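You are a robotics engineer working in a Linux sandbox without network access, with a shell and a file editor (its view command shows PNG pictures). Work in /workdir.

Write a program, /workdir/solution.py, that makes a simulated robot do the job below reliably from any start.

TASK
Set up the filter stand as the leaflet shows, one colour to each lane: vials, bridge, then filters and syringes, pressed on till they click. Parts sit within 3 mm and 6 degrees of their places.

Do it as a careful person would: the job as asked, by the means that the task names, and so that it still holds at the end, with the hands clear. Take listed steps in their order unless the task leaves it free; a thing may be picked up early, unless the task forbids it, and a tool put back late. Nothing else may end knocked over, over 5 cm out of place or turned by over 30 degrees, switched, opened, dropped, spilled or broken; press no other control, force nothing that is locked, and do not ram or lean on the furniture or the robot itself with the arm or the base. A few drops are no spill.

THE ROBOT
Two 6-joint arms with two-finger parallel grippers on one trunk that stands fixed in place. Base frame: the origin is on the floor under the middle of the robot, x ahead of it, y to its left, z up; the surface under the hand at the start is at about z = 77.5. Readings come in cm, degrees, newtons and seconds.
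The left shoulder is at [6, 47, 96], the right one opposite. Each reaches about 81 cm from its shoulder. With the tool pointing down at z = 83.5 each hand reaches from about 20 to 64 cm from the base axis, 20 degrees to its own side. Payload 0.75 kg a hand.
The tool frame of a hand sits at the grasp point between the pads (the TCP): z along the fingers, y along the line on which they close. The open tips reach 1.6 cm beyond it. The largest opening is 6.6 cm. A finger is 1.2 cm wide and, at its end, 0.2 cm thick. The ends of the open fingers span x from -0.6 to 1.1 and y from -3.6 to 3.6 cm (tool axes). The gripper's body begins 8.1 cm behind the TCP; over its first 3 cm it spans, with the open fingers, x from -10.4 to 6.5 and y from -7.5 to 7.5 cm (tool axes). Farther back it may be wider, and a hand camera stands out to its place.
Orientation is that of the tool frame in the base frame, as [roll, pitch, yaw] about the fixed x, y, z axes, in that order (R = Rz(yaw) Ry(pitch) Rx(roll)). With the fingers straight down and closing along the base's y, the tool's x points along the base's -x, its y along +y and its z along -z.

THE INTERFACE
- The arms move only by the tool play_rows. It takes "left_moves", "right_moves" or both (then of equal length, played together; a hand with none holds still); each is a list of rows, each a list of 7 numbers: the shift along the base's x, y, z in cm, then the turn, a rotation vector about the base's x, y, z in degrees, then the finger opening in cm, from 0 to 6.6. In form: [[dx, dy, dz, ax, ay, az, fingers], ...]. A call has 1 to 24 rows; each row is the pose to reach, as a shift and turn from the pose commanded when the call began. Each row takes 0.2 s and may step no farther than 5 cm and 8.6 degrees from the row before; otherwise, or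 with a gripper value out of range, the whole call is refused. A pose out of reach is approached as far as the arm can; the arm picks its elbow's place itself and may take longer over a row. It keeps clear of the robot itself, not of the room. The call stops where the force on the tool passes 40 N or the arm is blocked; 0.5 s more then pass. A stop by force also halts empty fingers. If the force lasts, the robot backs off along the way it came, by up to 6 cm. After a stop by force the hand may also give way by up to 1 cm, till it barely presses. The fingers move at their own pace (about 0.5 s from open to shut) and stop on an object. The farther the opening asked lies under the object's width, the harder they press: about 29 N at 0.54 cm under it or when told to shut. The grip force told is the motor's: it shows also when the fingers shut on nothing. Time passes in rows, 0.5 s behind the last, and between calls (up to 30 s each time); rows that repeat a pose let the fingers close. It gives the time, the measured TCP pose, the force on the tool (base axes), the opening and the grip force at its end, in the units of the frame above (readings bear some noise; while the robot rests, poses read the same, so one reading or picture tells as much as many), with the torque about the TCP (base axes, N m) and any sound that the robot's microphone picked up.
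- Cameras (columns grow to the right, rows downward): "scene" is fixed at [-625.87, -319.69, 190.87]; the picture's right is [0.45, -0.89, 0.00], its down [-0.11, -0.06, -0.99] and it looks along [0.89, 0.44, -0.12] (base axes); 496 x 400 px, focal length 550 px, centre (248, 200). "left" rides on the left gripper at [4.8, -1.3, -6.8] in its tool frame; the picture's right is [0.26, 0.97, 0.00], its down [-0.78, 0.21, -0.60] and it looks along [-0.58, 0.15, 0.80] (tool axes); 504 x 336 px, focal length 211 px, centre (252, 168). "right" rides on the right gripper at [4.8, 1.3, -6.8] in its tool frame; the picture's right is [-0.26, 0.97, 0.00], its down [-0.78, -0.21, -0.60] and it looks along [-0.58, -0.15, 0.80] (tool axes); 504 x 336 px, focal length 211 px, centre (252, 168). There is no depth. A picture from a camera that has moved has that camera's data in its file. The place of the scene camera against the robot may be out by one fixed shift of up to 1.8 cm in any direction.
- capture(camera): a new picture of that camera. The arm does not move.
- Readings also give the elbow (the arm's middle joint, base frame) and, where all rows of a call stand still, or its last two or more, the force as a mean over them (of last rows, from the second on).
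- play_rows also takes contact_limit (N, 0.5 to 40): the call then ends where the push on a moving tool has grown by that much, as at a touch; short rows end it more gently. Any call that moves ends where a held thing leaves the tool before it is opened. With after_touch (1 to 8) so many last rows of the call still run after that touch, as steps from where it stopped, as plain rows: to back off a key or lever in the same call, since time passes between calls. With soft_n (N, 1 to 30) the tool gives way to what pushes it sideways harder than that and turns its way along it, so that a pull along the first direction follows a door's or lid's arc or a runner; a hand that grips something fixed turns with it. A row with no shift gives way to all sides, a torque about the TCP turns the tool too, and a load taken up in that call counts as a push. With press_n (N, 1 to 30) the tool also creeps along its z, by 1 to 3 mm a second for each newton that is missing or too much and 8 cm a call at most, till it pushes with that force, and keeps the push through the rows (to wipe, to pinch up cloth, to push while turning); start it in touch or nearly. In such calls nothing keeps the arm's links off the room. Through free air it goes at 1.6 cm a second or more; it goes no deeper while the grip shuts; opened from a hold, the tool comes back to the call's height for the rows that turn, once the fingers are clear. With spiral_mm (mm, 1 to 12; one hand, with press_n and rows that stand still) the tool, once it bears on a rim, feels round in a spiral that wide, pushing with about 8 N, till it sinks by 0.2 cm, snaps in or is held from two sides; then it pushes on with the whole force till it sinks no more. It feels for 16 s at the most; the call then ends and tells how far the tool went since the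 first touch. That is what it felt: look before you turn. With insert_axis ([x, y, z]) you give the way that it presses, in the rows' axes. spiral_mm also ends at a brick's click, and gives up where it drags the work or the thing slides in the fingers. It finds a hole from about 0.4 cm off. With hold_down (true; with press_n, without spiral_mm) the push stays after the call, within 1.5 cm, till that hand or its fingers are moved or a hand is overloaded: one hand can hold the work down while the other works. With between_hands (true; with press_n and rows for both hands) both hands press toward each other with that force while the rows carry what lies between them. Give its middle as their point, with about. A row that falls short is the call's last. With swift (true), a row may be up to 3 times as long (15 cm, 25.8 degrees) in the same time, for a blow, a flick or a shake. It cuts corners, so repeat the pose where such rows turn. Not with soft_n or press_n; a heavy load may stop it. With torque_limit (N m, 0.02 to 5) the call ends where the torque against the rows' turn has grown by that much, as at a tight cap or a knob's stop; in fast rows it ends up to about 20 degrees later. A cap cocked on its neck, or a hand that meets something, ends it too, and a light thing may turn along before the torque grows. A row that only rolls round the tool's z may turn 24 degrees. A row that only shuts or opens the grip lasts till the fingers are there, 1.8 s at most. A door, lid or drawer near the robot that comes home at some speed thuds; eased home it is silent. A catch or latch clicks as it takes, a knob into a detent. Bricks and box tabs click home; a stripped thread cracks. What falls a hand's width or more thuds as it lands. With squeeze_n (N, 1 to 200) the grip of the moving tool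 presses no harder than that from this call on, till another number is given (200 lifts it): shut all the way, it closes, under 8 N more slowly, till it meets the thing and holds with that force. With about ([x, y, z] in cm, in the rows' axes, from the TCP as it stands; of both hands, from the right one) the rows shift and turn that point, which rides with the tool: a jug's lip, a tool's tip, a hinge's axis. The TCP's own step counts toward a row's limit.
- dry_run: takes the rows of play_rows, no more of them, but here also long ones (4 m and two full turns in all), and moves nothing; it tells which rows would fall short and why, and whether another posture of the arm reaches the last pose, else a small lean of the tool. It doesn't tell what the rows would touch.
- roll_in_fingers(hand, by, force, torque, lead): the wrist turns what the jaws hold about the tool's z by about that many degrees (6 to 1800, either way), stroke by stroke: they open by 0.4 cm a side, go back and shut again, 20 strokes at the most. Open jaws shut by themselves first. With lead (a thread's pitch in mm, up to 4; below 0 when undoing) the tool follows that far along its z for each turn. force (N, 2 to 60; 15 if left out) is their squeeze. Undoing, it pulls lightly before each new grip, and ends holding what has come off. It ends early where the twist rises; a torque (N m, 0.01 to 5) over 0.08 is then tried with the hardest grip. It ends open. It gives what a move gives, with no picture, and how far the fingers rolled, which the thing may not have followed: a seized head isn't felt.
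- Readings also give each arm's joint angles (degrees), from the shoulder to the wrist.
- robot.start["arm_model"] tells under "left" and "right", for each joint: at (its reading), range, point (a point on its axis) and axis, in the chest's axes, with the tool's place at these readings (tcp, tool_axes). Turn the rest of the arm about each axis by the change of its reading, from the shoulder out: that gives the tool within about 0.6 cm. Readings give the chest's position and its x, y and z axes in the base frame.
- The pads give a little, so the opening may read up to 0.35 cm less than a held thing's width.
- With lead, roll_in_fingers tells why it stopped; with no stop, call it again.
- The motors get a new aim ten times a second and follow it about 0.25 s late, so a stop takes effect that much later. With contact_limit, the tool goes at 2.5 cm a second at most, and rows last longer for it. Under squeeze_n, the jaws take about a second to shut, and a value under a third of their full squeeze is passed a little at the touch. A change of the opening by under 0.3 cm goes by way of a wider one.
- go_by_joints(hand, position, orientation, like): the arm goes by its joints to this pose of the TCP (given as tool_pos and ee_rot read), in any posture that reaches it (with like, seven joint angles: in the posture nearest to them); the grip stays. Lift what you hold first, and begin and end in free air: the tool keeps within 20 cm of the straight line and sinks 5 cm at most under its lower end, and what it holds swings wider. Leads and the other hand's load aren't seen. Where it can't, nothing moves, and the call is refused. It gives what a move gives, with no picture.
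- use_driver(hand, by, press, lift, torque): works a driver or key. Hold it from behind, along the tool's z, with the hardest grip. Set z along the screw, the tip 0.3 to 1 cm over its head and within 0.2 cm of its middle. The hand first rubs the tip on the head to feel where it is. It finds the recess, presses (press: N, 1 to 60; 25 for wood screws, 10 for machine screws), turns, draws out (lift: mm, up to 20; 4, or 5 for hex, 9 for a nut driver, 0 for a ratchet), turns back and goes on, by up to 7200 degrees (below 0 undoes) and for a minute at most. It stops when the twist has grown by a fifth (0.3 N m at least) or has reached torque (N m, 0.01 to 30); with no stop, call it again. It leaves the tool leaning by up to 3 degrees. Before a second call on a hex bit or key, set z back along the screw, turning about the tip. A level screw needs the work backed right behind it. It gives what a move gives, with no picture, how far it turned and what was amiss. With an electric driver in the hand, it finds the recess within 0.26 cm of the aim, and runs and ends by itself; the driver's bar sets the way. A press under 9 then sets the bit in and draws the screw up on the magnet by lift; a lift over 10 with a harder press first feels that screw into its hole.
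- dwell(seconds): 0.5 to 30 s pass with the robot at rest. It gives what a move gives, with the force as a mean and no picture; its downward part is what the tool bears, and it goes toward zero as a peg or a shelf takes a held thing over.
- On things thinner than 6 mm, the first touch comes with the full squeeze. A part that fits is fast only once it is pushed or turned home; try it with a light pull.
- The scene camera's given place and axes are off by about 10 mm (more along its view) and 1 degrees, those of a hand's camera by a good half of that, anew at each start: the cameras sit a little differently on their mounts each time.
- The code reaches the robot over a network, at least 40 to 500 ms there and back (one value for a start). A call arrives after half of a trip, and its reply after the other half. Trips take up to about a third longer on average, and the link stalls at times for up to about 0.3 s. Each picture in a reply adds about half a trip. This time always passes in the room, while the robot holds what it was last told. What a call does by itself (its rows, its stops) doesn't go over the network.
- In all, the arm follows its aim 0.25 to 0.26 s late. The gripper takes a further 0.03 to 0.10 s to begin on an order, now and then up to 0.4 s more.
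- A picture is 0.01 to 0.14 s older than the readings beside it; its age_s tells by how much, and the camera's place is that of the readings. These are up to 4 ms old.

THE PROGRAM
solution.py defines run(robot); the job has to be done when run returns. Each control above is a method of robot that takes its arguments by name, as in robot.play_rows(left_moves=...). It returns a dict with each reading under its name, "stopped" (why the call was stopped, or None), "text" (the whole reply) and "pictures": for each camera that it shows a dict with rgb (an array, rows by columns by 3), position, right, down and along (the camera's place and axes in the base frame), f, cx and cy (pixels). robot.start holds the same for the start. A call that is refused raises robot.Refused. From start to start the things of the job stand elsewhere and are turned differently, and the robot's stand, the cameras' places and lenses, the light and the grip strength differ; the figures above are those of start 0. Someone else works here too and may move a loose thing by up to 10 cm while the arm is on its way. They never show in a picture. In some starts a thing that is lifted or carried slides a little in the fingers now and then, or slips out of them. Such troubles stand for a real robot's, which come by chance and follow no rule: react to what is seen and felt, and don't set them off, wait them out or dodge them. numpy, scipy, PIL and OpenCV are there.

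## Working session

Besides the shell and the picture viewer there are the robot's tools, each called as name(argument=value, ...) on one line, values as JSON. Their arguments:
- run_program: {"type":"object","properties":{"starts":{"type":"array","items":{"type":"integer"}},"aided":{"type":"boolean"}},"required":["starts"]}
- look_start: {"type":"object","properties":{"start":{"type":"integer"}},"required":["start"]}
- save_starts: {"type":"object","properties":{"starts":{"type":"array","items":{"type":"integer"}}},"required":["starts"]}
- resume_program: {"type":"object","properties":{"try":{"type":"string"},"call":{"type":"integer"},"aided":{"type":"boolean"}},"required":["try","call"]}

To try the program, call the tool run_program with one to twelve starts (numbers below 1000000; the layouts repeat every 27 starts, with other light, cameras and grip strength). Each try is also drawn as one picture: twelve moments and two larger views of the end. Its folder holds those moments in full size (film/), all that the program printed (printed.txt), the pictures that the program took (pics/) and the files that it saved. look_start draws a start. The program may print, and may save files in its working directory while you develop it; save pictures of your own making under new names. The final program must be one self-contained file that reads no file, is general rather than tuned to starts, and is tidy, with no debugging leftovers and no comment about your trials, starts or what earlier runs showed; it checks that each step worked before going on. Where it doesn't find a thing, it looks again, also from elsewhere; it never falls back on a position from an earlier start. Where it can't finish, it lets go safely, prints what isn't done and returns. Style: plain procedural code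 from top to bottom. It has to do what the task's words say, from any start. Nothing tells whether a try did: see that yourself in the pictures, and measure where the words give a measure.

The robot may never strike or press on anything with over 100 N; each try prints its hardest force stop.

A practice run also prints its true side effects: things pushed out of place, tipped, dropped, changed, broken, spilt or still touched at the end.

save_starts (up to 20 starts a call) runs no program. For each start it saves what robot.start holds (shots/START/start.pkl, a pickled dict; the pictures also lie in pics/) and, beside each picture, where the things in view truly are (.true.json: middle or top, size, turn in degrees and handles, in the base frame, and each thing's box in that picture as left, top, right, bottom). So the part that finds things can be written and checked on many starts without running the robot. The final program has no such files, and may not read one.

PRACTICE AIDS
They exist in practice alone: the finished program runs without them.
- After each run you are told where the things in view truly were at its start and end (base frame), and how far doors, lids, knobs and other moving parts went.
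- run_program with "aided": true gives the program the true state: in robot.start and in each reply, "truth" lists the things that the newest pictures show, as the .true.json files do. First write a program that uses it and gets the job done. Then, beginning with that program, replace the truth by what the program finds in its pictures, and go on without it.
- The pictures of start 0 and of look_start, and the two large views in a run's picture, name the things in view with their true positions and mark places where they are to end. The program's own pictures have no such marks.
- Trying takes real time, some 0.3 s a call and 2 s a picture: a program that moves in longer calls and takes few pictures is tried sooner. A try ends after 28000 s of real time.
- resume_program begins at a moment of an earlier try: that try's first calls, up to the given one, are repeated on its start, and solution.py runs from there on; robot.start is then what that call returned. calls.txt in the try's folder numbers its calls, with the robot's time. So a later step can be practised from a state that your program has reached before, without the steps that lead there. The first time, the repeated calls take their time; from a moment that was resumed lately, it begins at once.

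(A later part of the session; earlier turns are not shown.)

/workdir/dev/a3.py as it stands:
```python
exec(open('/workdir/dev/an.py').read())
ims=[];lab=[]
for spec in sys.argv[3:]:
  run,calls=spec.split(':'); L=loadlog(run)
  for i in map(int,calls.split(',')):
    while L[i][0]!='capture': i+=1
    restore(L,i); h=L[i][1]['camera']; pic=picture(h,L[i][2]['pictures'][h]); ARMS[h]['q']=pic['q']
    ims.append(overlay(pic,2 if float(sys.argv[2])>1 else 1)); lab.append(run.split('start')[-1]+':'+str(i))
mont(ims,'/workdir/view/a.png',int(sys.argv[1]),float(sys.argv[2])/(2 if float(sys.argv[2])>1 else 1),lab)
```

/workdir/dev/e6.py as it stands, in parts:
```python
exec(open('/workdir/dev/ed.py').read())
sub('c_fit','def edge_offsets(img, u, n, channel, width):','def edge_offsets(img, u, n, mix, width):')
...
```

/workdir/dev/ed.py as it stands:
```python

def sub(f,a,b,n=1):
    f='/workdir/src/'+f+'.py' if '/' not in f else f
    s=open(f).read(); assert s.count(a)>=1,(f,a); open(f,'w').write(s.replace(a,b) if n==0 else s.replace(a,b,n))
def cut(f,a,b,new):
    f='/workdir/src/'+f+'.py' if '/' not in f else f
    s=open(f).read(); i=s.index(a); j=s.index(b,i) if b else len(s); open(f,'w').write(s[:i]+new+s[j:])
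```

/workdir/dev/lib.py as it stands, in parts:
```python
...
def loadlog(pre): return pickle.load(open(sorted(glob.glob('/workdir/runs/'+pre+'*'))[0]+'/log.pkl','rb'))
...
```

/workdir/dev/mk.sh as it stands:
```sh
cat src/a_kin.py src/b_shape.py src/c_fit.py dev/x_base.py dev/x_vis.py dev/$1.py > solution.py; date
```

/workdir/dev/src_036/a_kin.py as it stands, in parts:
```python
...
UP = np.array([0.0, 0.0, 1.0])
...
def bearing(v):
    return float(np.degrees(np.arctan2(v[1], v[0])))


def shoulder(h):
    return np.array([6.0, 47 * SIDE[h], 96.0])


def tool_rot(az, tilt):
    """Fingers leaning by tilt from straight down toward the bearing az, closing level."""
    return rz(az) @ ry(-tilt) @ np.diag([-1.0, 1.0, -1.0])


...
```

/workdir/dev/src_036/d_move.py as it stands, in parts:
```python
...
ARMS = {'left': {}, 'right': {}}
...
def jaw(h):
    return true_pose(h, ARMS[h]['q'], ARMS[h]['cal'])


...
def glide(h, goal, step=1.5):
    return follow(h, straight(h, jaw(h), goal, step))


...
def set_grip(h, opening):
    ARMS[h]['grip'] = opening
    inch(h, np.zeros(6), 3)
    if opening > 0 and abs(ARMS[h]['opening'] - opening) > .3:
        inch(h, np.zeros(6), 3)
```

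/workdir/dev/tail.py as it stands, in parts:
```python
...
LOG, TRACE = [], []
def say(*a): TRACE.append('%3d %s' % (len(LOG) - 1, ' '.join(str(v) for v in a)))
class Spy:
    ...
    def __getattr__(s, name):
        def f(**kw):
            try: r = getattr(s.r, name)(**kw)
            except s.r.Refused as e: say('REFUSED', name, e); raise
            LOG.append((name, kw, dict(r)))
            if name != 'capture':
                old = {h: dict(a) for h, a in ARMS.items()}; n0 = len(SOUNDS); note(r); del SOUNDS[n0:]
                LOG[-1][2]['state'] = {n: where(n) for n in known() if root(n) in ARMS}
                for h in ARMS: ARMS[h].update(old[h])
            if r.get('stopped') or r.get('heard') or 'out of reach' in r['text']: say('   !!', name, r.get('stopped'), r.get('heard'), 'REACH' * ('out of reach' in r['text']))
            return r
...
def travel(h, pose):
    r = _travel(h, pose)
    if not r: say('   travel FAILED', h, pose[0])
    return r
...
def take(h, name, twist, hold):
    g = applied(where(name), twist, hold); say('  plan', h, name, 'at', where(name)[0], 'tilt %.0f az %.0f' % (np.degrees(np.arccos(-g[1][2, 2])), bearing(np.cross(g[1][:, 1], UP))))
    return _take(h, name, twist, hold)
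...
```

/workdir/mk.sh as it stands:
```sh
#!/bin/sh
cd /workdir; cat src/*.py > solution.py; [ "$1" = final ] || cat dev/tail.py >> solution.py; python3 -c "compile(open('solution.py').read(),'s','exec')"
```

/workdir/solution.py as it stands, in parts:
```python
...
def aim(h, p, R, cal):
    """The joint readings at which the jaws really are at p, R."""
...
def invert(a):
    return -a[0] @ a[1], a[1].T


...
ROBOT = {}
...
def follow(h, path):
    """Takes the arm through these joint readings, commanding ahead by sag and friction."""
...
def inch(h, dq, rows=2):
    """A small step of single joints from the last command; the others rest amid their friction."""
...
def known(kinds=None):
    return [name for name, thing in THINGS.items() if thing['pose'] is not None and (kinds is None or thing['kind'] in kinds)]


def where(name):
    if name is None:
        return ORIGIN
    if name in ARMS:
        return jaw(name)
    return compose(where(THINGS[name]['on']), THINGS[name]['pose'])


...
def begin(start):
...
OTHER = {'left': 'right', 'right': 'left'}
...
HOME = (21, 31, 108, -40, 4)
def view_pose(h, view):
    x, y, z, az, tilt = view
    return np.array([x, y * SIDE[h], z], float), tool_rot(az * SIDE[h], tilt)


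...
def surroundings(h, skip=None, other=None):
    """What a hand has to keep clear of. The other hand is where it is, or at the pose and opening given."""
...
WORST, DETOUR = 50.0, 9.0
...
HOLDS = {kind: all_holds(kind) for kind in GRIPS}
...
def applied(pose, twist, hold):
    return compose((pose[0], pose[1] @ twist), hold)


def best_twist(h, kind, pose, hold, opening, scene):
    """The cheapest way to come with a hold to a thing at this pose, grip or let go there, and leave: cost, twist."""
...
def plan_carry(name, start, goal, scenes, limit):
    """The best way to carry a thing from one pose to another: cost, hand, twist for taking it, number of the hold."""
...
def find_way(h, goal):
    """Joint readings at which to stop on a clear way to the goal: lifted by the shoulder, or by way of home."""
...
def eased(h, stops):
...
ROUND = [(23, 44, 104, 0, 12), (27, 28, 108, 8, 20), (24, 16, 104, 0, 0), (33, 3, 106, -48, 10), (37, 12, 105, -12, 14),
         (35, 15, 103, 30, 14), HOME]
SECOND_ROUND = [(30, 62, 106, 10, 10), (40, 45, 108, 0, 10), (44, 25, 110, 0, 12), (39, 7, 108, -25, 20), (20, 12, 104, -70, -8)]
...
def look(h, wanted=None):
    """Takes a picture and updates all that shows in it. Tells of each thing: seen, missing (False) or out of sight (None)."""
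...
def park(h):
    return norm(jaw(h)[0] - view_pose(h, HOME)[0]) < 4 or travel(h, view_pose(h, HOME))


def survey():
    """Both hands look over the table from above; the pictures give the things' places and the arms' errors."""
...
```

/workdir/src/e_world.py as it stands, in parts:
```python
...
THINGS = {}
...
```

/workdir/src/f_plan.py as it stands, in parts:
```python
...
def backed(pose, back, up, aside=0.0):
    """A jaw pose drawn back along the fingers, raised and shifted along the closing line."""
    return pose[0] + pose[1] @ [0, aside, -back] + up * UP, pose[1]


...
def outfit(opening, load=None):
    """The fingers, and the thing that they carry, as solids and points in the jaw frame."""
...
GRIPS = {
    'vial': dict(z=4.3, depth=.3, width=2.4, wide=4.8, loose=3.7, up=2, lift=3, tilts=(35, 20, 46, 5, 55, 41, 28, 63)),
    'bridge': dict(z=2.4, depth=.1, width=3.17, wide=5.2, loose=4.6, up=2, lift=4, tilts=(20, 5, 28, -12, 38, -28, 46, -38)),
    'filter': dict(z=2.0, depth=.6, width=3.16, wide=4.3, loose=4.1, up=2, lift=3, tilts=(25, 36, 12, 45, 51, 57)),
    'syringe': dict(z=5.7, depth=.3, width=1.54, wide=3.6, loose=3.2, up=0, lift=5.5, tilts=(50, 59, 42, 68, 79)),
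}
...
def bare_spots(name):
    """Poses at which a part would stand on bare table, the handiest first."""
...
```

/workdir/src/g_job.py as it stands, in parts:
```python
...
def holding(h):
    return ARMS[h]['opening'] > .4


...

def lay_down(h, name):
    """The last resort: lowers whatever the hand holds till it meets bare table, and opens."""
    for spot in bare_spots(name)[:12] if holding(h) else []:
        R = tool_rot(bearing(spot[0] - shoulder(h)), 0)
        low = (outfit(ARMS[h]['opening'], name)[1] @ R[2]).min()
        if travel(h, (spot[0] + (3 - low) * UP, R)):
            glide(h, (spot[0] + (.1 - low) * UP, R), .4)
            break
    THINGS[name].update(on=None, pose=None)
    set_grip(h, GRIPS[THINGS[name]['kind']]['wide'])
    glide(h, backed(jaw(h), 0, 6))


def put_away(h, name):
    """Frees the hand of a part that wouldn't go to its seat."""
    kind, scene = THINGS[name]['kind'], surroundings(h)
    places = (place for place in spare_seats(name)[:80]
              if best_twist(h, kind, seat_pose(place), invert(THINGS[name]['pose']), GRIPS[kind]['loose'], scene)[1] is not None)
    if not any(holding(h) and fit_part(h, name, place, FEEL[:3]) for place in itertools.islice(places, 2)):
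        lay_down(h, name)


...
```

```bash
cd /workdir && cat > /tmp/e.py <<'EOF'
exec(open('/workdir/dev/ed.py').read())
cut('g_job','def lay_down','def put_away','''def lay_down(h, name):
    """The last resort: lowers whatever the hand still holds till it meets bare table, and opens."""
    above = jaw(h)
    for spot in bare_spots(name)[:12] if holding(h) else []:
        R = tool_rot(bearing(spot[0] - shoulder(h)), 0)
        pose = spot[0] + (.1 - (outfit(ARMS[h]['opening'], name)[1] @ R[2]).min()) * UP, R
        if travel(h, backed(pose, 0, 5)):
            above = jaw(h)
            glide(h, pose, .5)
            break
    THINGS[name].update(on=None, pose=None)
    set_grip(h, GRIPS[THINGS[name]['kind']]['wide'])
    glide(h, above)


''')
sub('/workdir/dev/tail.py',"            try: r = getattr","            if len(LOG) > 800: raise RuntimeError('too many calls')\n            try: r = getattr")
EOF
python3 /tmp/e.py && ./mk.sh
```

```text
(no output)
```

run_program(starts=[135,137,138,140,144,150,151,152,153,155,156,157], aided=true)

```text
start 135: the program ran to its end; ended at 782 s after 440 calls; force stops 0; side effects: none; picture: runs/037_start135/film.png
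truly, at the start (base frame, cm): filter stand middle [59.4, 15.6, 82.5], turned 9.0 degrees; port bridge middle [27.5, 21.3, 79.3], turned 100.0 degrees; collecting vial middle [28.6, 42.9, 80.3], turned 114.0 degrees; collecting vial middle [36.0, 28.6, 80.3], turned -139.0 degrees; collecting vial middle [50.9, 30.3, 80.3], turned -89.0 degrees; collecting vial middle [31.6, 52.0, 80.3], turned -123.0 degrees; disc filter middle [32.7, -4.7, 79.9], turned -69.0 degrees; disc filter middle [36.3, -14.4, 79.9], turned -69.0 degrees; disc filter middle [30.9, 0.2, 79.9], turned -69.0 degrees; disc filter middle [34.5, -9.5, 79.9], turned -69.0 degrees; monitor middle [49.4, -41.6, 95.5], turned -102.0 degrees; filter block middle [33.6, -7.1, 78.5], turned -69.0 degrees; syringe block middle [50.0, -8.9, 79.9], turned -112.0 degrees
truly, at the end (base frame, cm): filter stand middle [59.4, 15.6, 82.5], turned 9.0 degrees; port bridge middle [59.5, 15.6, 86.4], turned 9.0 degrees; collecting vial middle [56.9, 15.2, 81.0], turned 50.0 degrees; collecting vial middle [61.9, 16.0, 81.0], turned 15.0 degrees; collecting vial middle [66.9, 16.8, 81.0], turned -37.0 degrees; disc filter middle [52.1, 14.4, 88.9], turned 0.0 degrees; sample syringe middle [52.1, 14.4, 95.7], turned -26.0 degrees; disc filter middle [57.0, 15.2, 88.9], turned -11.0 degrees; sample syringe middle [57.0, 15.2, 95.7], turned -50.0 degrees; disc filter middle [62.0, 16.0, 88.9], turned -73.0 degrees; sample syringe middle [62.0, 16.0, 95.7], turned -106.0 degrees; disc filter middle [66.9, 16.8, 88.9], turned -72.0 degrees; sample syringe middle [66.9, 16.8, 95.7], turned -137.0 degrees; monitor middle [49.4, -41.6, 95.5], turned -102.0 degrees; filter block middle [33.8, -7.2, 78.5], turned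 -70.0 degrees; vial tray middle [44.0, 52.0, 78.1], turned -90.0 degrees
The filter stand is set up.
calls 441 cpu 32 heard ['snap', 'snap', 'snap', 'snap', 'snap, pop', 'snap', 'snap, pop', 'snap', 'snap', 'snap']

start 137: the program ran to its end; ended at 272 s after 168 calls; force stops 0; side effects: none; picture: runs/037_start137/film.png
truly, at the start (base frame, cm): filter stand middle [57.7, 2.1, 82.5], turned -68.0 degrees; port bridge middle [34.5, 16.3, 79.3], turned 90.0 degrees; collecting vial middle [45.2, 12.2, 80.3], turned 6.0 degrees; collecting vial middle [46.9, 40.3, 80.3], turned -107.0 degrees; collecting vial middle [65.5, 31.7, 80.3], turned 91.0 degrees; collecting vial middle [64.9, 19.7, 80.3], turned 113.0 degrees; disc filter middle [41.0, -26.7, 79.9], turned -108.0 degrees; disc filter middle [42.6, -21.7, 79.9], turned -108.0 degrees; monitor middle [54.4, -66.6, 95.5], turned -102.0 degrees; vial tray middle [49.0, 27.0, 78.1], turned -90.0 degrees
truly, at the end (base frame, cm): filter stand middle [57.7, 2.1, 82.5], turned -68.0 degrees; port bridge middle [38.0, 4.0, 79.1], turned 165.0 degrees; collecting vial middle [55.0, 9.1, 81.0], turned -18.0 degrees; collecting vial middle [56.8, 4.5, 81.0], turned 101.0 degrees; collecting vial middle [58.7, -0.2, 81.0], turned 19.0 degrees; collecting vial middle [60.6, -4.9, 81.0], turned 152.0 degrees; disc filter middle [41.0, -26.7, 79.9], turned -108.0 degrees; disc filter middle [37.7, -36.5, 79.9], turned -108.0 degrees; sample syringe middle [57.9, -31.5, 84.4], turned -73.0 degrees; disc filter middle [42.6, -21.7, 79.9], turned -108.0 degrees; sample syringe middle [54.9, -21.6, 84.4], turned -73.0 degrees; disc filter middle [39.4, -31.6, 79.9], turned -108.0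 degrees; sample syringe middle [56.4, -26.5, 84.4], turned -73.0 degrees; filter block middle [40.2, -29.1, 78.5], turned -108.0 degrees; vial tray middle [49.0, 27.0, 78.1], turned -90.0 degrees
Not fitted: bridge, red filter, yellow filter, green filter, blue filter, red syringe, yellow syringe, green syringe, blue syringe
calls 169 cpu 27 heard []

start 138: the program ran to its end; ended at 645 s after 405 calls; force stops 0; side effects: none; picture: runs/037_start138/film.png
truly, at the start (base frame, cm): filter stand middle [45.8, 24.5, 82.5], turned -111.0 degrees; port bridge middle [29.1, 36.9, 79.3], turned 105.0 degrees; collecting vial middle [45.0, 63.1, 80.3], turned -80.0 degrees; collecting vial middle [60.3, 33.6, 80.3], turned -176.0 degrees; collecting vial middle [45.7, 43.4, 80.3], turned 140.0 degrees; collecting vial middle [63.3, 17.3, 80.3], turned 72.0 degrees; sample syringe middle [55.1, 2.7, 84.4], turned -108.0 degrees; monitor middle [49.4, -41.6, 95.5], turned -102.0 degrees; vial tray middle [44.0, 52.0, 78.1], turned -90.0 degrees; filter leaflet middle [75.0, 49.0, 90.8], turned -87.0 degrees
truly, at the end (base frame, cm): filter stand middle [45.8, 24.5, 82.5], turned -111.0 degrees; port bridge middle [45.7, 24.5, 86.4], turned -111.0 degrees; collecting vial middle [43.1, 17.5, 81.0], turned -26.0 degrees; disc filter middle [48.3, 31.5, 88.9], turned 14.0 degrees; sample syringe middle [48.3, 31.5, 95.7], turned -175.0 degrees; disc filter middle [46.6, 26.8, 88.9], turned -178.0 degrees; sample syringe middle [46.6, 26.8, 95.7], turned 177.0 degrees; disc filter middle [44.8, 22.2, 88.9], turned 56.0 degrees; sample syringe middle [44.8, 22.2, 95.7], turned -142.0 degrees; disc filter middle [43.1, 17.5, 88.9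], turned 5.0 degrees; sample syringe middle [43.1, 17.5, 95.7], turned 8.0 degrees; monitor middle [49.4, -41.6, 95.5], turned -102.0 degrees; filter block middle [35.4, -4.0, 78.5], turned -63.0 degrees; vial tray middle [44.0, 52.0, 78.1], turned -90.0 degrees
The filter stand is set up.
calls 406 cpu 33 heard ['snap', 'snap', 'snap', 'snap', 'snap', 'snap, pop', 'snap', 'snap', 'snap']

start 140: the program ran to its end; ended at 722 s after 410 calls; force stops 0; side effects: none; picture: runs/037_start140/film.png
truly, at the start (base frame, cm): filter stand middle [45.5, -2.0, 82.5], turned -97.0 degrees; port bridge middle [32.3, -7.4, 79.3], turned -90.0 degrees; collecting vial middle [56.7, 24.0, 80.3], turned -174.0 degrees; collecting vial middle [34.7, 14.3, 80.3], turned -115.0 degrees; disc filter middle [37.8, -32.5, 79.9], turned -127.0 degrees; disc filter middle [31.6, -40.9, 79.9], turned -127.0 degrees; sample syringe middle [52.9, -40.7, 84.4], turned -97.0 degrees; disc filter middle [40.9, -28.4, 79.9], turned -127.0 degrees; sample syringe middle [54.3, -30.4, 84.4], turned -97.0 degrees; disc filter middle [34.7, -36.7, 79.9], turned -127.0 degrees; sample syringe middle [53.6, -35.5, 84.4], turned -97.0 degrees; vial tray middle [44.0, 22.0, 78.1], turned -90.0 degrees; filter block middle [36.2, -34.6, 78.5], turned -127.0 degrees; syringe block middle [53.3, -38.1, 79.9], turned -97.0 degrees; filter leaflet middle [76.2, 5.6, 90.8], turned -83.0 degrees
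truly, at the end (base frame, cm): filter stand middle [45.5, -2.0, 82.5], turned -97.0 degrees; port bridge middle [45.5, -2.0, 86.4], turned -97.0 degrees; collecting vial middle [45.7, 0.5, 81.0], turned 72.0 degrees; collecting vial middle [45.1, -4.6, 81.0], turned 84.0 degrees; collecting vial middle [44.5, -9.5, 81.0], turned -104.0 degrees; disc filter middle [46.4, 5.5, 88.9], turned 148.0 degrees; sample syringe middle [46.4, 5.5, 95.7], turned -63.0 degrees; disc filter middle [45.8, 0.5, 88.9], turned 29.0 degrees; sample syringe middle [45.8, 0.5, 95.7], turned -71.0 degrees; disc filter middle [45.2, -4.5, 88.9], turned 20.0 degrees; sample syringe middle [45.2, -4.5, 95.7], turned 89.0 degrees; disc filter middle [44.6, -9.4, 88.9], turned 12.0 degrees; sample syringe middle [44.6, -9.4, 95.7], turned 118.0 degrees; filter block middle [36.1, -34.7, 78.5], turned -127.0 degrees; syringe block middle [53.3, -38.1, 79.9], turned -98.0 degrees
The filter stand is set up.
calls 411 cpu 41 heard ['snap', 'snap', 'snap', 'snap', 'snap', 'snap, pop', 'snap', 'snap', 'snap, pop', 'snap']

start 144: the program ran to its end; ended at 649 s after 404 calls; force stops 0; side effects: none; picture: runs/037_start144/film.png
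truly, at the start (base frame, cm): filter stand middle [47.9, 22.9, 82.5], turned -91.0 degrees; port bridge middle [31.9, 20.1, 79.3], turned 75.0 degrees; collecting vial middle [67.7, 24.9, 80.3], turned 155.0 degrees; collecting vial middle [57.3, 34.5, 80.3], turned 7.0 degrees; collecting vial middle [32.5, 53.7, 80.3], turned -85.0 degrees; collecting vial middle [33.7, 63.5, 80.3], turned -50.0 degrees; disc filter middle [32.9, -4.2, 79.9], turned -105.0 degrees; sample syringe middle [48.5, -12.2, 84.4], turned -94.0 degrees; disc filter middle [30.2, -14.2, 79.9], turned -105.0 degrees; sample syringe middle [48.9, -7.0, 84.4], turned -94.0 degrees; disc filter middle [34.2, 0.9, 79.9], turned -105.0 degrees; sample syringe middle [49.7, 3.4, 84.4], turned -94.0 degrees; disc filter middle [31.5, -9.2, 79.9], turned -105.0 degrees; sample syringe middle [49.3, -1.8, 84.4], turned -94.0 degrees; filter block middle [32.2, -6.7, 78.5], turned -105.0 degrees; syringe block middle [49.1, -4.4, 79.9], turned -94.0 degrees
truly, at the end (base frame, cm): filter stand middle [47.9, 22.9, 82.5], turned -91.0 degrees; port bridge middle [48.0, 22.9, 86.4], turned -91.0 degrees; collecting vial middle [48.1, 30.4, 81.0], turned -84.0 degrees; collecting vial middle [48.0, 25.4, 81.0], turned 78.0 degrees; collecting vial middle [47.9, 20.4, 81.0], turned 123.0 degrees; collecting vial middle [47.9, 15.5, 81.0], turned 95.0 degrees; disc filter middle [48.1, 30.4, 88.9], turned -55.0 degrees; sample syringe middle [48.1, 30.4, 95.7], turned -166.0 degrees; disc filter middle [48.0, 25.4, 88.9], turned -80.0 degrees; sample syringe middle [48.0, 25.4, 95.7], turned 170.0 degrees; disc filter middle [47.9, 20.4, 88.9], turned -23.0 degrees; sample syringe middle [47.9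, 20.4, 95.7], turned -22.0 degrees; disc filter middle [47.8, 15.4, 88.9], turned -80.0 degrees; sample syringe middle [47.8, 15.4, 95.7], turned 11.0 degrees; monitor middle [49.4, -41.6, 95.5], turned -102.0 degrees; filter block middle [32.3, -6.7, 78.5], turned -105.0 degrees
The filter stand is set up.
calls 405 cpu 36 heard ['snap', 'snap', 'snap', 'snap', 'snap', 'snap', 'snap', 'snap, pop', 'snap']

start 150: the program ran to its end; ended at 726 s after 459 calls; force stops 0; side effects: none; picture: runs/037_start150/film.png
truly, at the start (base frame, cm): filter stand middle [57.1, -2.7, 82.5], turned 70.0 degrees; port bridge middle [40.0, 3.0, 79.3], turned 77.0 degrees; collecting vial middle [54.1, 16.4, 80.3], turned 119.0 degrees; collecting vial middle [32.3, 26.0, 80.3], turned -14.0 degrees; collecting vial middle [31.2, 33.0, 80.3], turned 81.0 degrees; collecting vial middle [31.3, 14.1, 80.3], turned -179.0 degrees; disc filter middle [42.8, -27.6, 79.9], turned -95.0 degrees; sample syringe middle [60.1, -38.7, 84.4], turned -84.0 degrees; disc filter middle [41.8, -37.9, 79.9], turned -95.0 degrees; sample syringe middle [59.6, -33.5, 84.4], turned -84.0 degrees; disc filter middle [43.3, -22.4, 79.9], turned -95.0 degrees; disc filter middle [42.3, -32.8, 79.9], turned -95.0 degrees; sample syringe middle [59.0, -28.4, 84.4], turned -84.0 degrees; filter block middle [42.5, -30.2, 78.5], turned -95.0 degrees; syringe block middle [59.3, -30.9, 79.9], turned -84.0 degrees; vial tray middle [49.0, 27.0, 78.1], turned -90.0 degrees
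truly, at the end (base frame, cm): filter stand middle [57.1, -2.7, 82.5], turned 70.0 degrees; port bridge middle [57.2, -2.7, 86.4], turned 70.0 degrees; collecting vial middle [54.5, -9.7, 81.0], turned -175.0 degrees; collecting vial middle [56.3, -5.1, 81.0], turned -108.0 degrees; collecting vial middle [57.9, -0.3, 81.0], turned -173.0 degrees; collecting vial middle [59.6, 4.3, 81.0], turned -144.0 degrees; disc filter middle [54.6, -9.7, 88.9], turned 171.0 degrees; sample syringe middle [54.6, -9.7, 95.7], turned 30.0 degrees; disc filter middle [56.3, -5.0, 88.9], turned 3.0 degrees; sample syringe middle [56.3, -5.0, 95.7], turned 23.0 degrees; disc filter middle [58.0, -0.3, 88.9], turned 10.0 degrees; sample syringe middle [58.0, -0.3, 95.7], turned -57.0 degrees; disc filter middle [59.7, 4.4, 88.9], turned -13.0 degrees; sample syringe middle [59.7, 4.4, 95.7], turned -49.0 degrees; filter block middle [42.5, -30.2, 78.5], turned -95.0 degrees; vial tray middle [49.0, 27.0, 78.1], turned -90.0 degrees
The filter stand is set up.
calls 460 cpu 53 heard ['snap', 'snap', 'snap', 'snap', 'snap', 'snap', 'snap, pop', 'snap', 'snap']

start 151: the program ran to its end; ended at 684 s after 403 calls; force stops 0; side effects: none; picture: runs/037_start151/film.png
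truly, at the start (base frame, cm): filter stand middle [54.6, -0.9, 82.5], turned 100.0 degrees; port bridge middle [42.6, -3.8, 79.3], turned 97.0 degrees; collecting vial middle [56.5, 38.0, 80.3], turned -9.0 degrees; collecting vial middle [32.1, 16.6, 80.3], turned 29.0 degrees; collecting vial middle [45.8, 34.6, 80.3], turned -57.0 degrees; collecting vial middle [57.0, 19.2, 80.7], turned 27.0 degrees; disc filter middle [49.2, -31.5, 79.9], turned -108.0 degrees; sample syringe middle [68.4, -36.7, 84.4], turned -77.0 degrees; disc filter middle [46.0, -41.4, 79.9], turned -108.0 degrees; sample syringe middle [67.2, -31.7, 84.4], turned -77.0 degrees; disc filter middle [50.7, -26.5, 79.9], turned -108.0 degrees; sample syringe middle [64.8, -21.6, 84.4], turned -77.0 degrees; disc filter middle [47.6, -36.5, 79.9], turned -108.0 degrees; sample syringe middle [66.0, -26.6, 84.4], turned -77.0 degrees; filter block middle [48.4, -34.0, 78.5], turned -108.0 degrees; vial tray middle [54.3, 23.9, 78.1], turned -89.0 degrees
truly, at the end (base frame, cm): filter stand middle [54.6, -0.9, 82.5], turned 100.0 degrees; port bridge middle [54.6, -0.9, 86.4], turned 100.0 degrees; collecting vial middle [55.9, -8.4, 81.0], turned 22.0 degrees; collecting vial middle [55.0, -3.4, 81.0], turned -3.0 degrees; collecting vial middle [54.2, 1.5, 81.0], turned -177.0 degrees; disc filter middle [55.9, -8.3, 88.9], turned -4.0 degrees; sample syringe middle [55.9, -8.3, 95.7], turned -29.0 degrees; disc filter middle [55.0, -3.4, 88.9], turned 28.0 degrees; sample syringe middle [55.0, -3.4, 95.7], turned -53.0 degrees; disc filter middle [54.1, 1.6, 88.9], turned 11.0 degrees; sample syringe middle [54.1, 1.6, 95.7], turned -125.0 degrees; disc filter middle [53.2, 6.5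, 88.9], turned 4.0 degrees; sample syringe middle [53.2, 6.5, 95.7], turned -85.0 degrees; filter block middle [48.3, -34.0, 78.5], turned -108.0 degrees
The filter stand is set up.
calls 404 cpu 49 heard ['snap', 'snap', 'snap', 'snap', 'snap', 'snap', 'snap, pop', 'snap', 'snap']

start 152: the program ran to its end; ended at 787 s after 456 calls; force stops 0; side effects: none; picture: runs/037_start152/film.png
truly, at the start (base frame, cm): filter stand middle [49.9, 22.7, 82.5], turned 93.0 degrees; port bridge middle [35.7, 23.3, 79.3], turned -81.0 degrees; collecting vial middle [27.7, 36.4, 80.3], turned -50.0 degrees; collecting vial middle [62.9, 16.7, 80.3], turned 13.0 degrees; collecting vial middle [39.9, 42.7, 80.3], turned -43.0 degrees; collecting vial middle [48.0, 54.6, 80.7], turned -86.0 degrees; disc filter middle [36.7, -6.1, 79.9], turned -83.0 degrees; disc filter middle [37.9, -16.5, 79.9], turned -83.0 degrees; disc filter middle [36.0, -1.0, 79.9], turned -83.0 degrees; disc filter middle [37.3, -11.3, 79.9], turned -83.0 degrees; monitor middle [49.4, -41.6, 95.5], turned -102.0 degrees; filter block middle [37.0, -8.7, 78.5], turned -83.0 degrees
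truly, at the end (base frame, cm): filter stand middle [49.8, 22.7, 82.5], turned 94.0 degrees; port bridge middle [49.8, 22.7, 86.4], turned 94.0 degrees; collecting vial middle [49.9, 20.2, 81.0], turned -100.0 degrees; collecting vial middle [49.7, 25.2, 81.0], turned -49.0 degrees; collecting vial middle [49.4, 30.2, 81.0], turned -116.0 degrees; disc filter middle [50.3, 15.2, 88.9], turned -66.0 degrees; sample syringe middle [50.3, 15.2, 95.7], turned 29.0 degrees; disc filter middle [50.0, 20.2, 88.9], turned 22.0 degrees; sample syringe middle [50.0, 20.2, 95.7], turned 29.0 degrees; disc filter middle [49.7, 25.2, 88.9], turned 17.0 degrees; sample syringe middle [49.7, 25.2, 95.7], turned 8.0 degrees; disc filter middle [49.4, 30.2, 88.9], turned 39.0 degrees; sample syringe middle [49.4, 30.2, 95.7], turned -139.0 degrees; monitor middle [49.4, -41.6, 95.5], turned -102.0 degrees; filter block middle [36.9, -8.7, 78.5], turned -83.0 degrees
The filter stand is set up.
calls 457 cpu 39 heard ['snap', 'snap', 'snap', 'snap', 'snap, pop', 'snap', 'snap, pop', 'snap', 'snap', 'snap']

start 153: the program ran to its end; ended at 656 s after 394 calls; force stops 0; side effects: none; picture: runs/037_start153/film.png
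truly, at the start (base frame, cm): filter stand middle [43.9, 25.8, 82.5], turned -85.0 degrees; port bridge middle [31.9, 40.4, 79.3], turned -90.0 degrees; collecting vial middle [57.4, 22.6, 80.3], turned -86.0 degrees; collecting vial middle [55.8, 31.2, 80.3], turned 34.0 degrees; collecting vial middle [32.0, 19.5, 80.3], turned -45.0 degrees; collecting vial middle [61.2, 33.5, 80.3], turned -75.0 degrees; disc filter middle [33.4, -5.3, 79.9], turned -73.0 degrees; sample syringe middle [53.2, -11.8, 84.4], turned -70.0 degrees; disc filter middle [36.4, -15.3, 79.9], turned -73.0 degrees; sample syringe middle [51.3, -6.9, 84.4], turned -70.0 degrees; disc filter middle [31.8, -0.3, 79.9], turned -73.0 degrees; disc filter middle [34.9, -10.3, 79.9], turned -73.0 degrees; sample syringe middle [49.5, -2.0, 84.4], turned -70.0 degrees; filter block middle [34.1, -7.8, 78.5], turned -73.0 degrees; syringe block middle [50.4, -4.5, 79.9], turned -70.0 degrees; monitor middle [49.4, -41.6, 95.5], turned -102.0 degrees
truly, at the end (base frame, cm): filter stand middle [43.9, 25.8, 82.5], turned -85.0 degrees; port bridge middle [43.9, 25.8, 86.4], turned -85.0 degrees; collecting vial middle [43.7, 28.3, 81.0], turned 138.0 degrees; collecting vial middle [44.2, 23.4, 81.0], turned 98.0 degrees; collecting vial middle [44.7, 18.4, 81.0], turned -169.0 degrees; disc filter middle [43.2, 33.3, 88.9], turned -48.0 degrees; sample syringe middle [43.2, 33.3, 95.7], turned -149.0 degrees; disc filter middle [43.7, 28.3, 88.9], turned 78.0 degrees; sample syringe middle [43.7, 28.3, 95.7], turned -175.0 degrees; disc filter middle [44.2, 23.3, 88.9], turned 134.0 degrees; sample syringe middle [44.2, 23.3, 95.7], turned 6.0 degrees; disc filter middle [44.7, 18.3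, 88.9], turned -74.0 degrees; sample syringe middle [44.7, 18.3, 95.7], turned -6.0 degrees; monitor middle [49.4, -41.6, 95.5], turned -102.0 degrees; filter block middle [34.2, -7.7, 78.5], turned -73.0 degrees; vial tray middle [44.0, 52.0, 78.1], turned -90.0 degrees
The filter stand is set up.
calls 395 cpu 37 heard ['snap', 'snap', 'snap', 'snap', 'snap', 'snap, pop', 'snap', 'snap', 'snap, pop', 'snap']

start 155: the program ran to its end; ended at 734 s after 429 calls; force stops 0; side effects: none; picture: runs/037_start155/film.png
truly, at the start (base frame, cm): filter stand middle [41.9, -5.3, 82.5], turned -98.0 degrees; port bridge middle [28.0, 1.3, 79.3], turned -78.0 degrees; collecting vial middle [58.6, -9.5, 80.3], turned -83.0 degrees; collecting vial middle [47.3, 20.0, 80.7], turned -138.0 degrees; collecting vial middle [56.1, 18.4, 80.3], turned 70.0 degrees; collecting vial middle [31.9, 23.9, 80.3], turned -66.0 degrees; disc filter middle [30.5, -37.6, 79.9], turned -114.0 degrees; sample syringe middle [54.9, -46.6, 84.4], turned -63.0 degrees; sample syringe middle [52.6, -41.9, 84.4], turned -63.0 degrees; disc filter middle [32.5, -32.8, 79.9], turned -114.0 degrees; sample syringe middle [47.8, -32.7, 84.4], turned -63.0 degrees; sample syringe middle [50.2, -37.3, 84.4], turned -63.0 degrees; vial tray middle [44.0, 17.0, 78.1], turned -90.0 degrees; filter block middle [29.4, -39.9, 78.5], turned -114.0 degrees; syringe block middle [51.4, -39.6, 79.9], turned -63.0 degrees; monitor middle [49.4, -76.6, 95.5], turned -102.0 degrees
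truly, at the end (base frame, cm): filter stand middle [41.9, -5.3, 82.5], turned -98.0 degrees; port bridge middle [41.9, -5.3, 86.4], turned -98.0 degrees; collecting vial middle [42.9, 2.2, 81.0], turned -48.0 degrees; collecting vial middle [42.3, -2.8, 81.0], turned -176.0 degrees; collecting vial middle [41.6, -7.7, 81.0], turned -46.0 degrees; collecting vial middle [40.9, -12.7, 81.0], turned 7.0 degrees; disc filter middle [42.9, 2.1, 88.9], turned 18.0 degrees; sample syringe middle [42.9, 2.1, 95.7], turned 20.0 degrees; disc filter middle [42.2, -2.9, 88.9], turned 18.0 degrees; sample syringe middle [42.2, -2.9, 95.7], turned 19.0 degrees; disc filter middle [41.5, -7.8, 88.9], turned -167.0 degrees; sample syringe middle [41.5, -7.8, 95.7], turned 164.0 degrees; disc filter middle [40.9, -12.8, 88.9], turned 1.0 degrees; sample syringe middle [40.9, -12.8, 95.7], turned 171.0 degrees; filter block middle [29.1, -40.1, 78.5], turned -114.0 degrees; vial tray middle [44.0, 17.0, 78.1], turned -90.0 degrees
The filter stand is set up.
calls 430 cpu 35 heard ['snap', 'snap', 'snap', 'snap', 'snap', 'pop', 'snap, snap', 'snap', 'snap']

start 156: the program ran to its end; ended at 726 s after 460 calls; force stops 0; side effects: none; picture: runs/037_start156/film.png
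truly, at the start (base frame, cm): filter stand middle [47.2, 24.2, 82.5], turned -86.0 degrees; port bridge middle [31.4, 23.0, 79.3], turned -120.0 degrees; collecting vial middle [26.0, 46.2, 80.3], turned -73.0 degrees; collecting vial middle [65.5, 23.2, 80.3], turned 125.0 degrees; collecting vial middle [31.8, 38.8, 80.3], turned -92.0 degrees; collecting vial middle [45.1, 53.6, 80.7], turned -100.0 degrees; disc filter middle [37.8, -2.5, 79.9], turned -97.0 degrees; sample syringe middle [51.1, -12.2, 84.4], turned -83.0 degrees; disc filter middle [36.6, -12.9, 79.9], turned -97.0 degrees; sample syringe middle [50.5, -7.0, 84.4], turned -83.0 degrees; disc filter middle [38.4, 2.6, 79.9], turned -97.0 degrees; sample syringe middle [49.3, 3.3, 84.4], turned -83.0 degrees; disc filter middle [37.2, -7.7, 79.9], turned -97.0 degrees; sample syringe middle [49.9, -1.8, 84.4], turned -83.0 degrees; filter block middle [37.5, -5.1, 78.5], turned -97.0 degrees; syringe block middle [50.2, -4.4, 79.9], turned -83.0 degrees
truly, at the end (base frame, cm): filter stand middle [47.2, 24.2, 82.5], turned -86.0 degrees; port bridge middle [47.2, 24.2, 86.4], turned -86.0 degrees; collecting vial middle [46.7, 31.6, 81.0], turned 147.0 degrees; collecting vial middle [46.9, 26.7, 81.0], turned -20.0 degrees; collecting vial middle [47.4, 21.7, 81.0], turned -15.0 degrees; collecting vial middle [47.7, 16.7, 81.0], turned -31.0 degrees; disc filter middle [46.8, 31.7, 88.9], turned -59.0 degrees; sample syringe middle [46.8, 31.7, 95.7], turned -166.0 degrees; disc filter middle [47.1, 26.7, 88.9], turned -155.0 degrees; sample syringe middle [47.1, 26.7, 95.7], turned 169.0 degrees; disc filter middle [47.4, 21.7, 88.9], turned -83.0 degrees; sample syringe middle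 [47.4, 21.7, 95.7], turned 162.0 degrees; disc filter middle [47.7, 16.7, 88.9], turned -91.0 degrees; sample syringe middle [47.7, 16.7, 95.7], turned -12.0 degrees; monitor middle [49.4, -41.6, 95.5], turned -102.0 degrees; filter block middle [37.4, -5.0, 78.5], turned -97.0 degrees
The filter stand is set up.
calls 461 cpu 42 heard ['snap', 'snap', 'snap', 'snap', 'snap, pop', 'snap', 'snap', 'pop', 'snap', 'snap, pop', 'snap', 'snap', 'pop', 'snap']

start 157: the program ran to its end; ended at 768 s after 411 calls; force stops 0; side effects: none; picture: runs/037_start157/film.png
truly, at the start (base frame, cm): filter stand middle [51.5, -2.0, 82.5], turned 164.0 degrees; port bridge middle [30.9, 5.3, 79.3], turned -88.0 degrees; collecting vial middle [58.6, 19.3, 80.3], turned 16.0 degrees; collecting vial middle [31.8, 22.7, 80.3], turned 97.0 degrees; collecting vial middle [51.9, 26.2, 80.7], turned 12.0 degrees; collecting vial middle [60.5, 25.4, 80.3], turned 164.0 degrees; disc filter middle [40.0, -25.1, 79.9], turned -108.0 degrees; sample syringe middle [56.1, -33.9, 84.4], turned -87.0 degrees; disc filter middle [36.8, -35.0, 79.9], turned -108.0 degrees; sample syringe middle [55.8, -28.7, 84.4], turned -87.0 degrees; disc filter middle [41.6, -20.1, 79.9], turned -108.0 degrees; disc filter middle [38.4, -30.0, 79.9], turned -108.0 degrees; sample syringe middle [55.5, -23.6, 84.4], turned -87.0 degrees; filter block middle [39.2, -27.5, 78.5], turned -108.0 degrees; syringe block middle [55.7, -26.1, 79.9], turned -87.0 degrees; monitor middle [54.4, -61.6, 95.5], turned -102.0 degrees
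truly, at the end (base frame, cm): filter stand middle [51.4, -2.0, 82.5], turned 164.0 degrees; port bridge middle [51.5, -1.9, 86.4], turned 164.0 degrees; collecting vial middle [58.6, -4.0, 81.0], turned 56.0 degrees; collecting vial middle [53.9, -2.6, 81.0], turned -152.0 degrees; collecting vial middle [49.1, -1.2, 81.0], turned 53.0 degrees; disc filter middle [58.7, -4.0, 88.9], turned 3.0 degrees; sample syringe middle [58.7, -4.0, 95.7], turned 16.0 degrees; disc filter middle [53.9, -2.6, 88.9], turned -12.0 degrees; sample syringe middle [53.9, -2.6, 95.7], turned 32.0 degrees; filter block middle [39.2, -27.6, 78.5], turned -108.0 degrees
The filter stand is set up.
calls 412 cpu 37 heard ['snap', 'snap', 'snap', 'snap', 'snap', 'snap', 'snap', 'snap']
```

```bash
cd /workdir; cat > dev/s.sh <<'EOF'
#!/bin/bash
grep -v "plan_route\|best_order" /workdir/runs/*$1/trace.txt | awk -v a=$2 -v b=$3 '$1>=a && $1<=b' | grep -v "deliver -> None" | sed 's/  */ /g; s/look right/lr/; s/look left/ll/' | cut -c1-150| tr '\n' '|'; echo
EOF
chmod +x dev/s.sh; dev/s.sh 037_start137 125 200; python3 dev/an.py 037_start137 140-168 | cut -c1-150
```

```text
135 set_down -> True|137 fit_part -> True|137 ll yellow vial -> s rv yv gv gs sb|138 deliver bridge|138 plan left bridge at [34.36 16.56 77.49] tilt 28 az -90|138 take left bridge|139 ll bridge -> b rv|141 ll bridge -> b|146 take -> True|146 fit_part left bridge|147 !! play_rows stopped in row 24 (left hand): the held thing left the tool; the commanded pose is now the measured one None |147 travel FAILED left [49.93 2.73 92.25]|150 ll stand -> s b! gv bv gf|151 fit_part -> False|151 put_away left bridge|151 lay_down left bridge -> None|153 put_away -> None|153 search bridge|155 ll bridge -> |157 ll bridge -> rv yv|159 ll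 bridge -> s rv|161 ll bridge -> s rv yv gv bv gs bs fb|163 ll bridge -> s rv yv gf gs|165 ll bridge -> s rv yv gv bv|167 ll bridge -> |168 search -> True|168 deliver bridge -> None|168 deliver bridge -> None|168 deliver bridge -> None|168 deliver bridge -> None|
140 capture
141 l 4 dq [0. 0. 0. 0. 0. 0.] F [-8. 14. 1.] op 5.22 
142 capture
143 l 10 dq [-1.09 1.83 7.78 -0.65 -9.61 1.54] F [2. -4. 3.] op 5.22 
144 l 2 dq [-0.02 0.01 0.28 0.02 -0.27 0.13] F [0. 1. 3.] op 5.22 
145 l 4 dq [0.01 0.09 -0.1 0.05 0.14 0.01] F [-2. 3. 0.] op 3.15 
146 l 6 dq [-0. -3.26 -1.23 0.33 4.64 -0.85] F [0. 1. -8.] op 3.15 | est [-23.33 14.14 -3.58] tilt 0.3 true [-23.2 14.2 -3.6] t0 
147 l 24 dq [-6.47 -6.15 -6.46 12.53 -14.39 76.74] F [1. -0. -1.] op 0.00 | est [-18.73 4.68 1.49] tilt 31.5 true [-19.7 1.9 -7.1] t90 
148 l 0 dq [-0.03 0.01 -0.14 0.01 0.27 -0.03] F [-7. 8. -4.] op 0.00 | est [-18.73 4.73 1.56] tilt 31.4 true [-19.7 1.9 -7.1] t90 
149 l 24 dq [-11.95 9.26 -16.81 17.13 -13.65 94.57] F [-17. 12. -2.] op 0.00 | est [-3.22 -1.16 5.14] tilt 2.6 true [-19.7 1.9 -7.1] t90 
150 l 3 dq [-0.44 0.26 -0.33 0.83 -0.49 3.27] F [-18. 13. -2.] op 0.00 | est [-2.7 -1.12 5.26] tilt 0.9 true [-19.7 1.9 -7.1] t90 
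151 capture
152 l 4 dq [0.03 -0. -0.08 0.06 -0.13 0.09] F [6. -4. 1.] op 5.25 
153 l 2 dq [-0.05 0.74 -1.57 -0.32 1.31 0.11] F [-10. 7. -1.] op 5.25 
154 l 24 dq [-23.49 -85.26 77.85 -17.03 19.73 -124.84] F [8. -3. 4.] op 5.25 
155 l 4 dq [-1.35 -4.75 4.49 -0.94 0.94 -6.95] F [7. -2. 5.] op 5.25 
156 capture
157 l 9 dq [41.34 22.25 -20.53 -14.78 0.4 49.51] F [-4. 8. -6.] op 5.25 
158 capture
159 l 6 dq [ 5.81 21.52 -16.16 17.21 3.84 -2.77] F [-6. 10. -6.] op 5.25 
160 capture
161 l 12 dq [-0.84 26.18 -40.76 -1.81 4.58 -48.83] F [-11. 16. -8.] op 5.25 
162 capture
163 l 9 dq [-7.03 -12.17 21.41 -6.96 -9.83 29.43] F [10. -14. 6.] op 5.25 
164 capture
165 l 10 dq [2.23 -1.2 5.66 -5.18 4.88 44.19] F [ 9. -10. 2.] op 5.25 
166 capture
167 l 17 dq [-7.6 -41.47 33.37 13.73 5.62 -78.12] F [6. -7. 3.] op 5.25 
168 capture
```

```bash
cd /workdir && python3 dev/a3.py 4 1 037_start137:140,151,156,158,160,162,164,166,168
```

```text
(no output)
```

View /workdir/view/a.png

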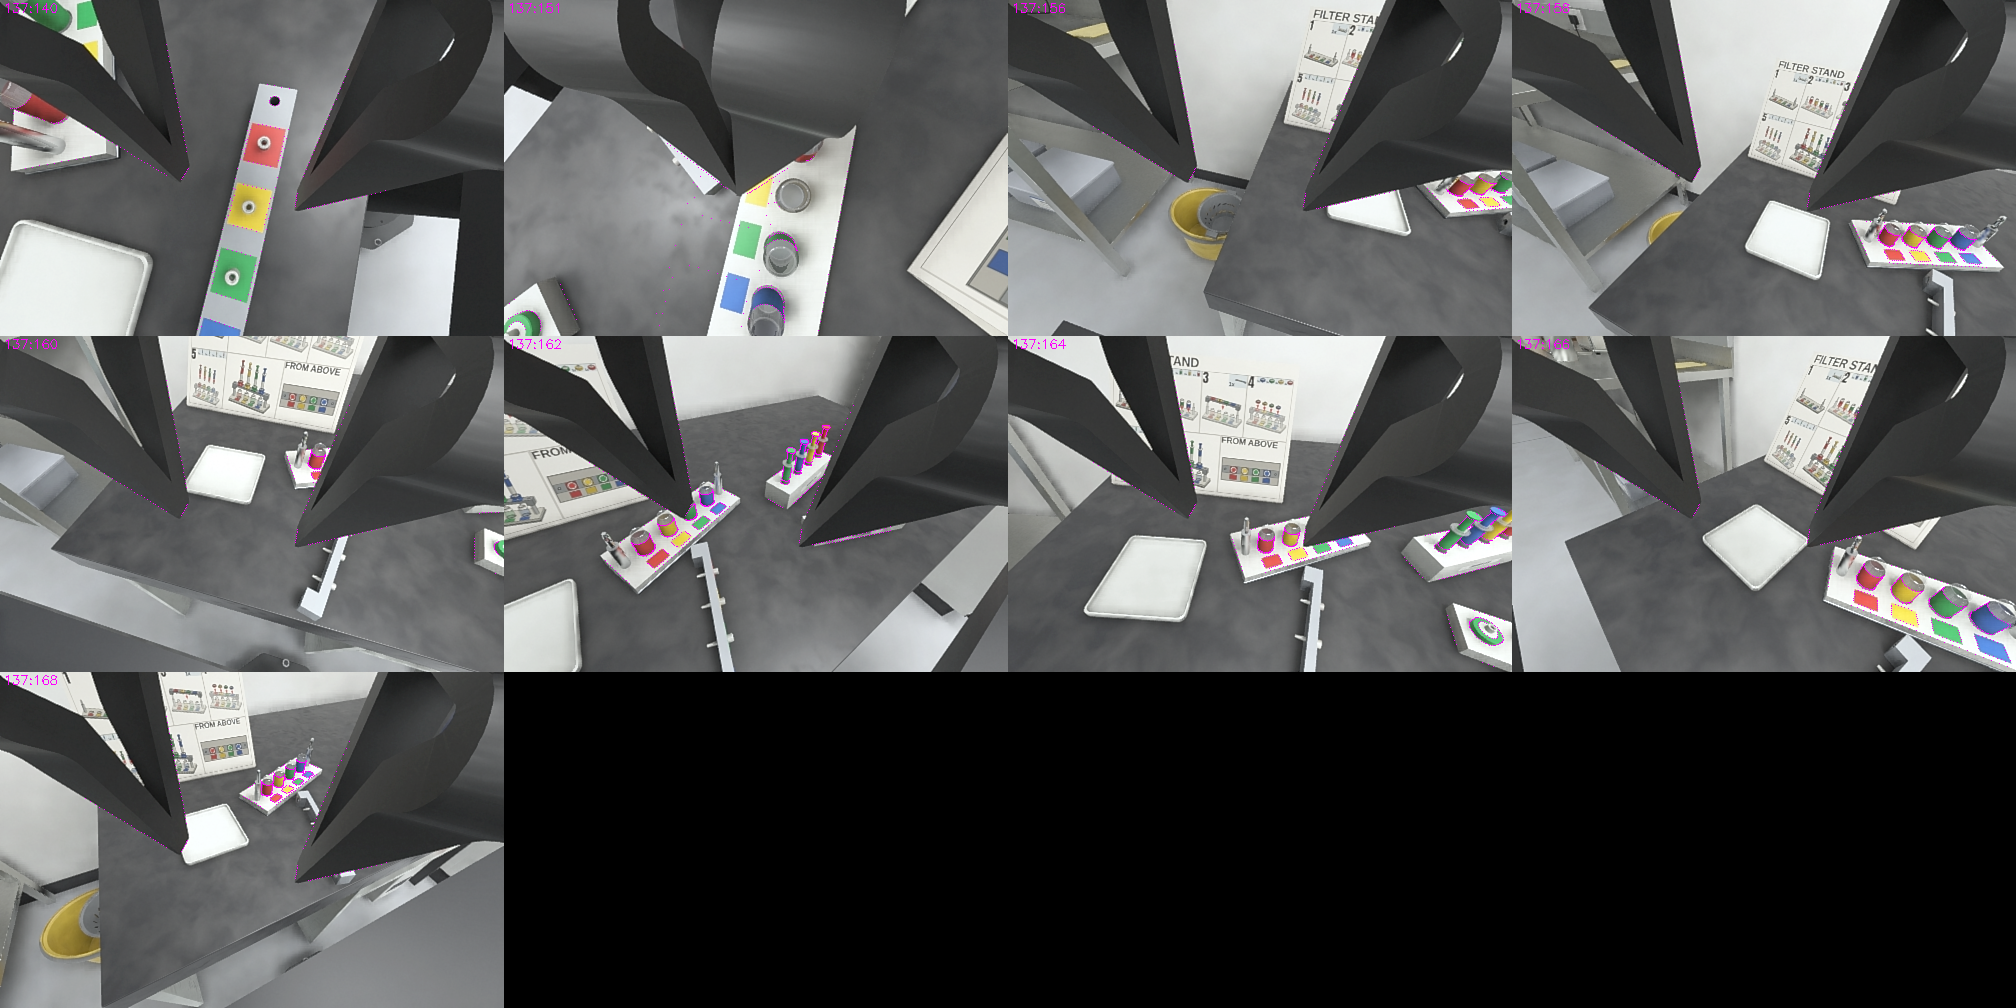

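```bash
cd /workdir && cat > dev/x18.py <<'EOF'

def run(robot):
    ROBOT['it'] = robot
    begin(robot.start)
    survey()
    rng = np.random.default_rng(int(abs(where('stand')[0][0]) * 1000))
    dropped = []
    for kind, z in (('vial', 6), ('filter', 12), ('syringe', 15), ('vial', 6), ('filter', 12), ('syringe', 15), ('bridge', 12)):
        scenes = None
        for name in rng.permutation(known([kind])):
            name = str(name)
            scenes = {h: surroundings(h, name, (view_pose(OTHER[h], HOME), 6.6)) for h in ARMS}
            goal = where('stand')[0] + z * UP, where('stand')[1]
            cost, h, twist, k = plan_carry(name, where(name), goal, scenes, WORST)
            if h: break
        if not h: continue
        park(OTHER[h])
        if not take(h, name, twist, HOLDS[kind][k][1]): continue
        tw = best_twist(h, kind, goal, invert(THINGS[name]['pose']), GRIPS[kind]['loose'], surroundings(h))[1]
        stops = tw is not None and find_way(h, aim(h, *applied(goal, tw, invert(THINGS[name]['pose'])), ARMS[h]['cal']))
        if stops:
            path = eased(h, stops); n = max(1, int(len(path) * rng.uniform(.25, .8)))
            follow(h, path[:n])
        p = where(name)[0]
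        ARMS[h]['grip'] = GRIPS[kind]['width'] + .6; inch(h, np.zeros(6), 3)
        THINGS[name].update(on=None, pose=None); set_grip(h, 6.6); glide(h, backed(jaw(h), 3, 3))
        say('DROPPED', name, p); print(name, p)
    for h in ARMS: park(h)
    for h in ARMS:
        for view in SECOND_ROUND + ROUND:
            if travel(h, view_pose(h, view)): look(h)
EOF
cat src/*.py dev/x18.py dev/tail.py > solution.py; python3 - <<'EOF'
exec(open('/workdir/dev/an.py').read())
L=loadlog('037_start137'); 
for x in L[162][2]['truth']:
    if x['name']=='port bridge': print(x)
print(L[147][2]['text'][:600])
EOF
```

```text
{'name': 'port bridge', 'centre': [38.0, 4.0, 79.1], 'size': [25.2, 3.2, 3.6], 'yaw': 165.0, 'tilt': 90, 'foot_top_z': [77.5, 80.7]}
time_s: 238.2
left_tool_pos: [40.45, 6.87, 90.03]
left_ee_rot: [-176.9, 1.7, 178.6]
left_wrist_force: [0.7, -0.3, -0.7]
left_wrist_torque: [0.07, 0.01, -0.01]
left_opening: 0.0
left_finger_force: 19.4
left_joint angles: [49.0, 36.1, 0.0, 67.0, 0.9, 73.6, 47.3]
left_elbow: [20.7, 30.01, 116.7]
right_tool_pos: [20.85, -31.21, 108.02]
right_ee_rot: [179.8, 3.7, -140.3]
right_wrist_force: [0.2, 0.1, -0.4]
right_wrist_torque: [0.02, -0.04, 0.01]
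right_opening: 6.6
right_finger_force: 0.0
right_joint angles: [47.1, -29.2, 0.0, 113.8, -0.3, 91.8, 7.3]
right_elbow: [-0.4, -53.9, 125.11]
left joints al
```

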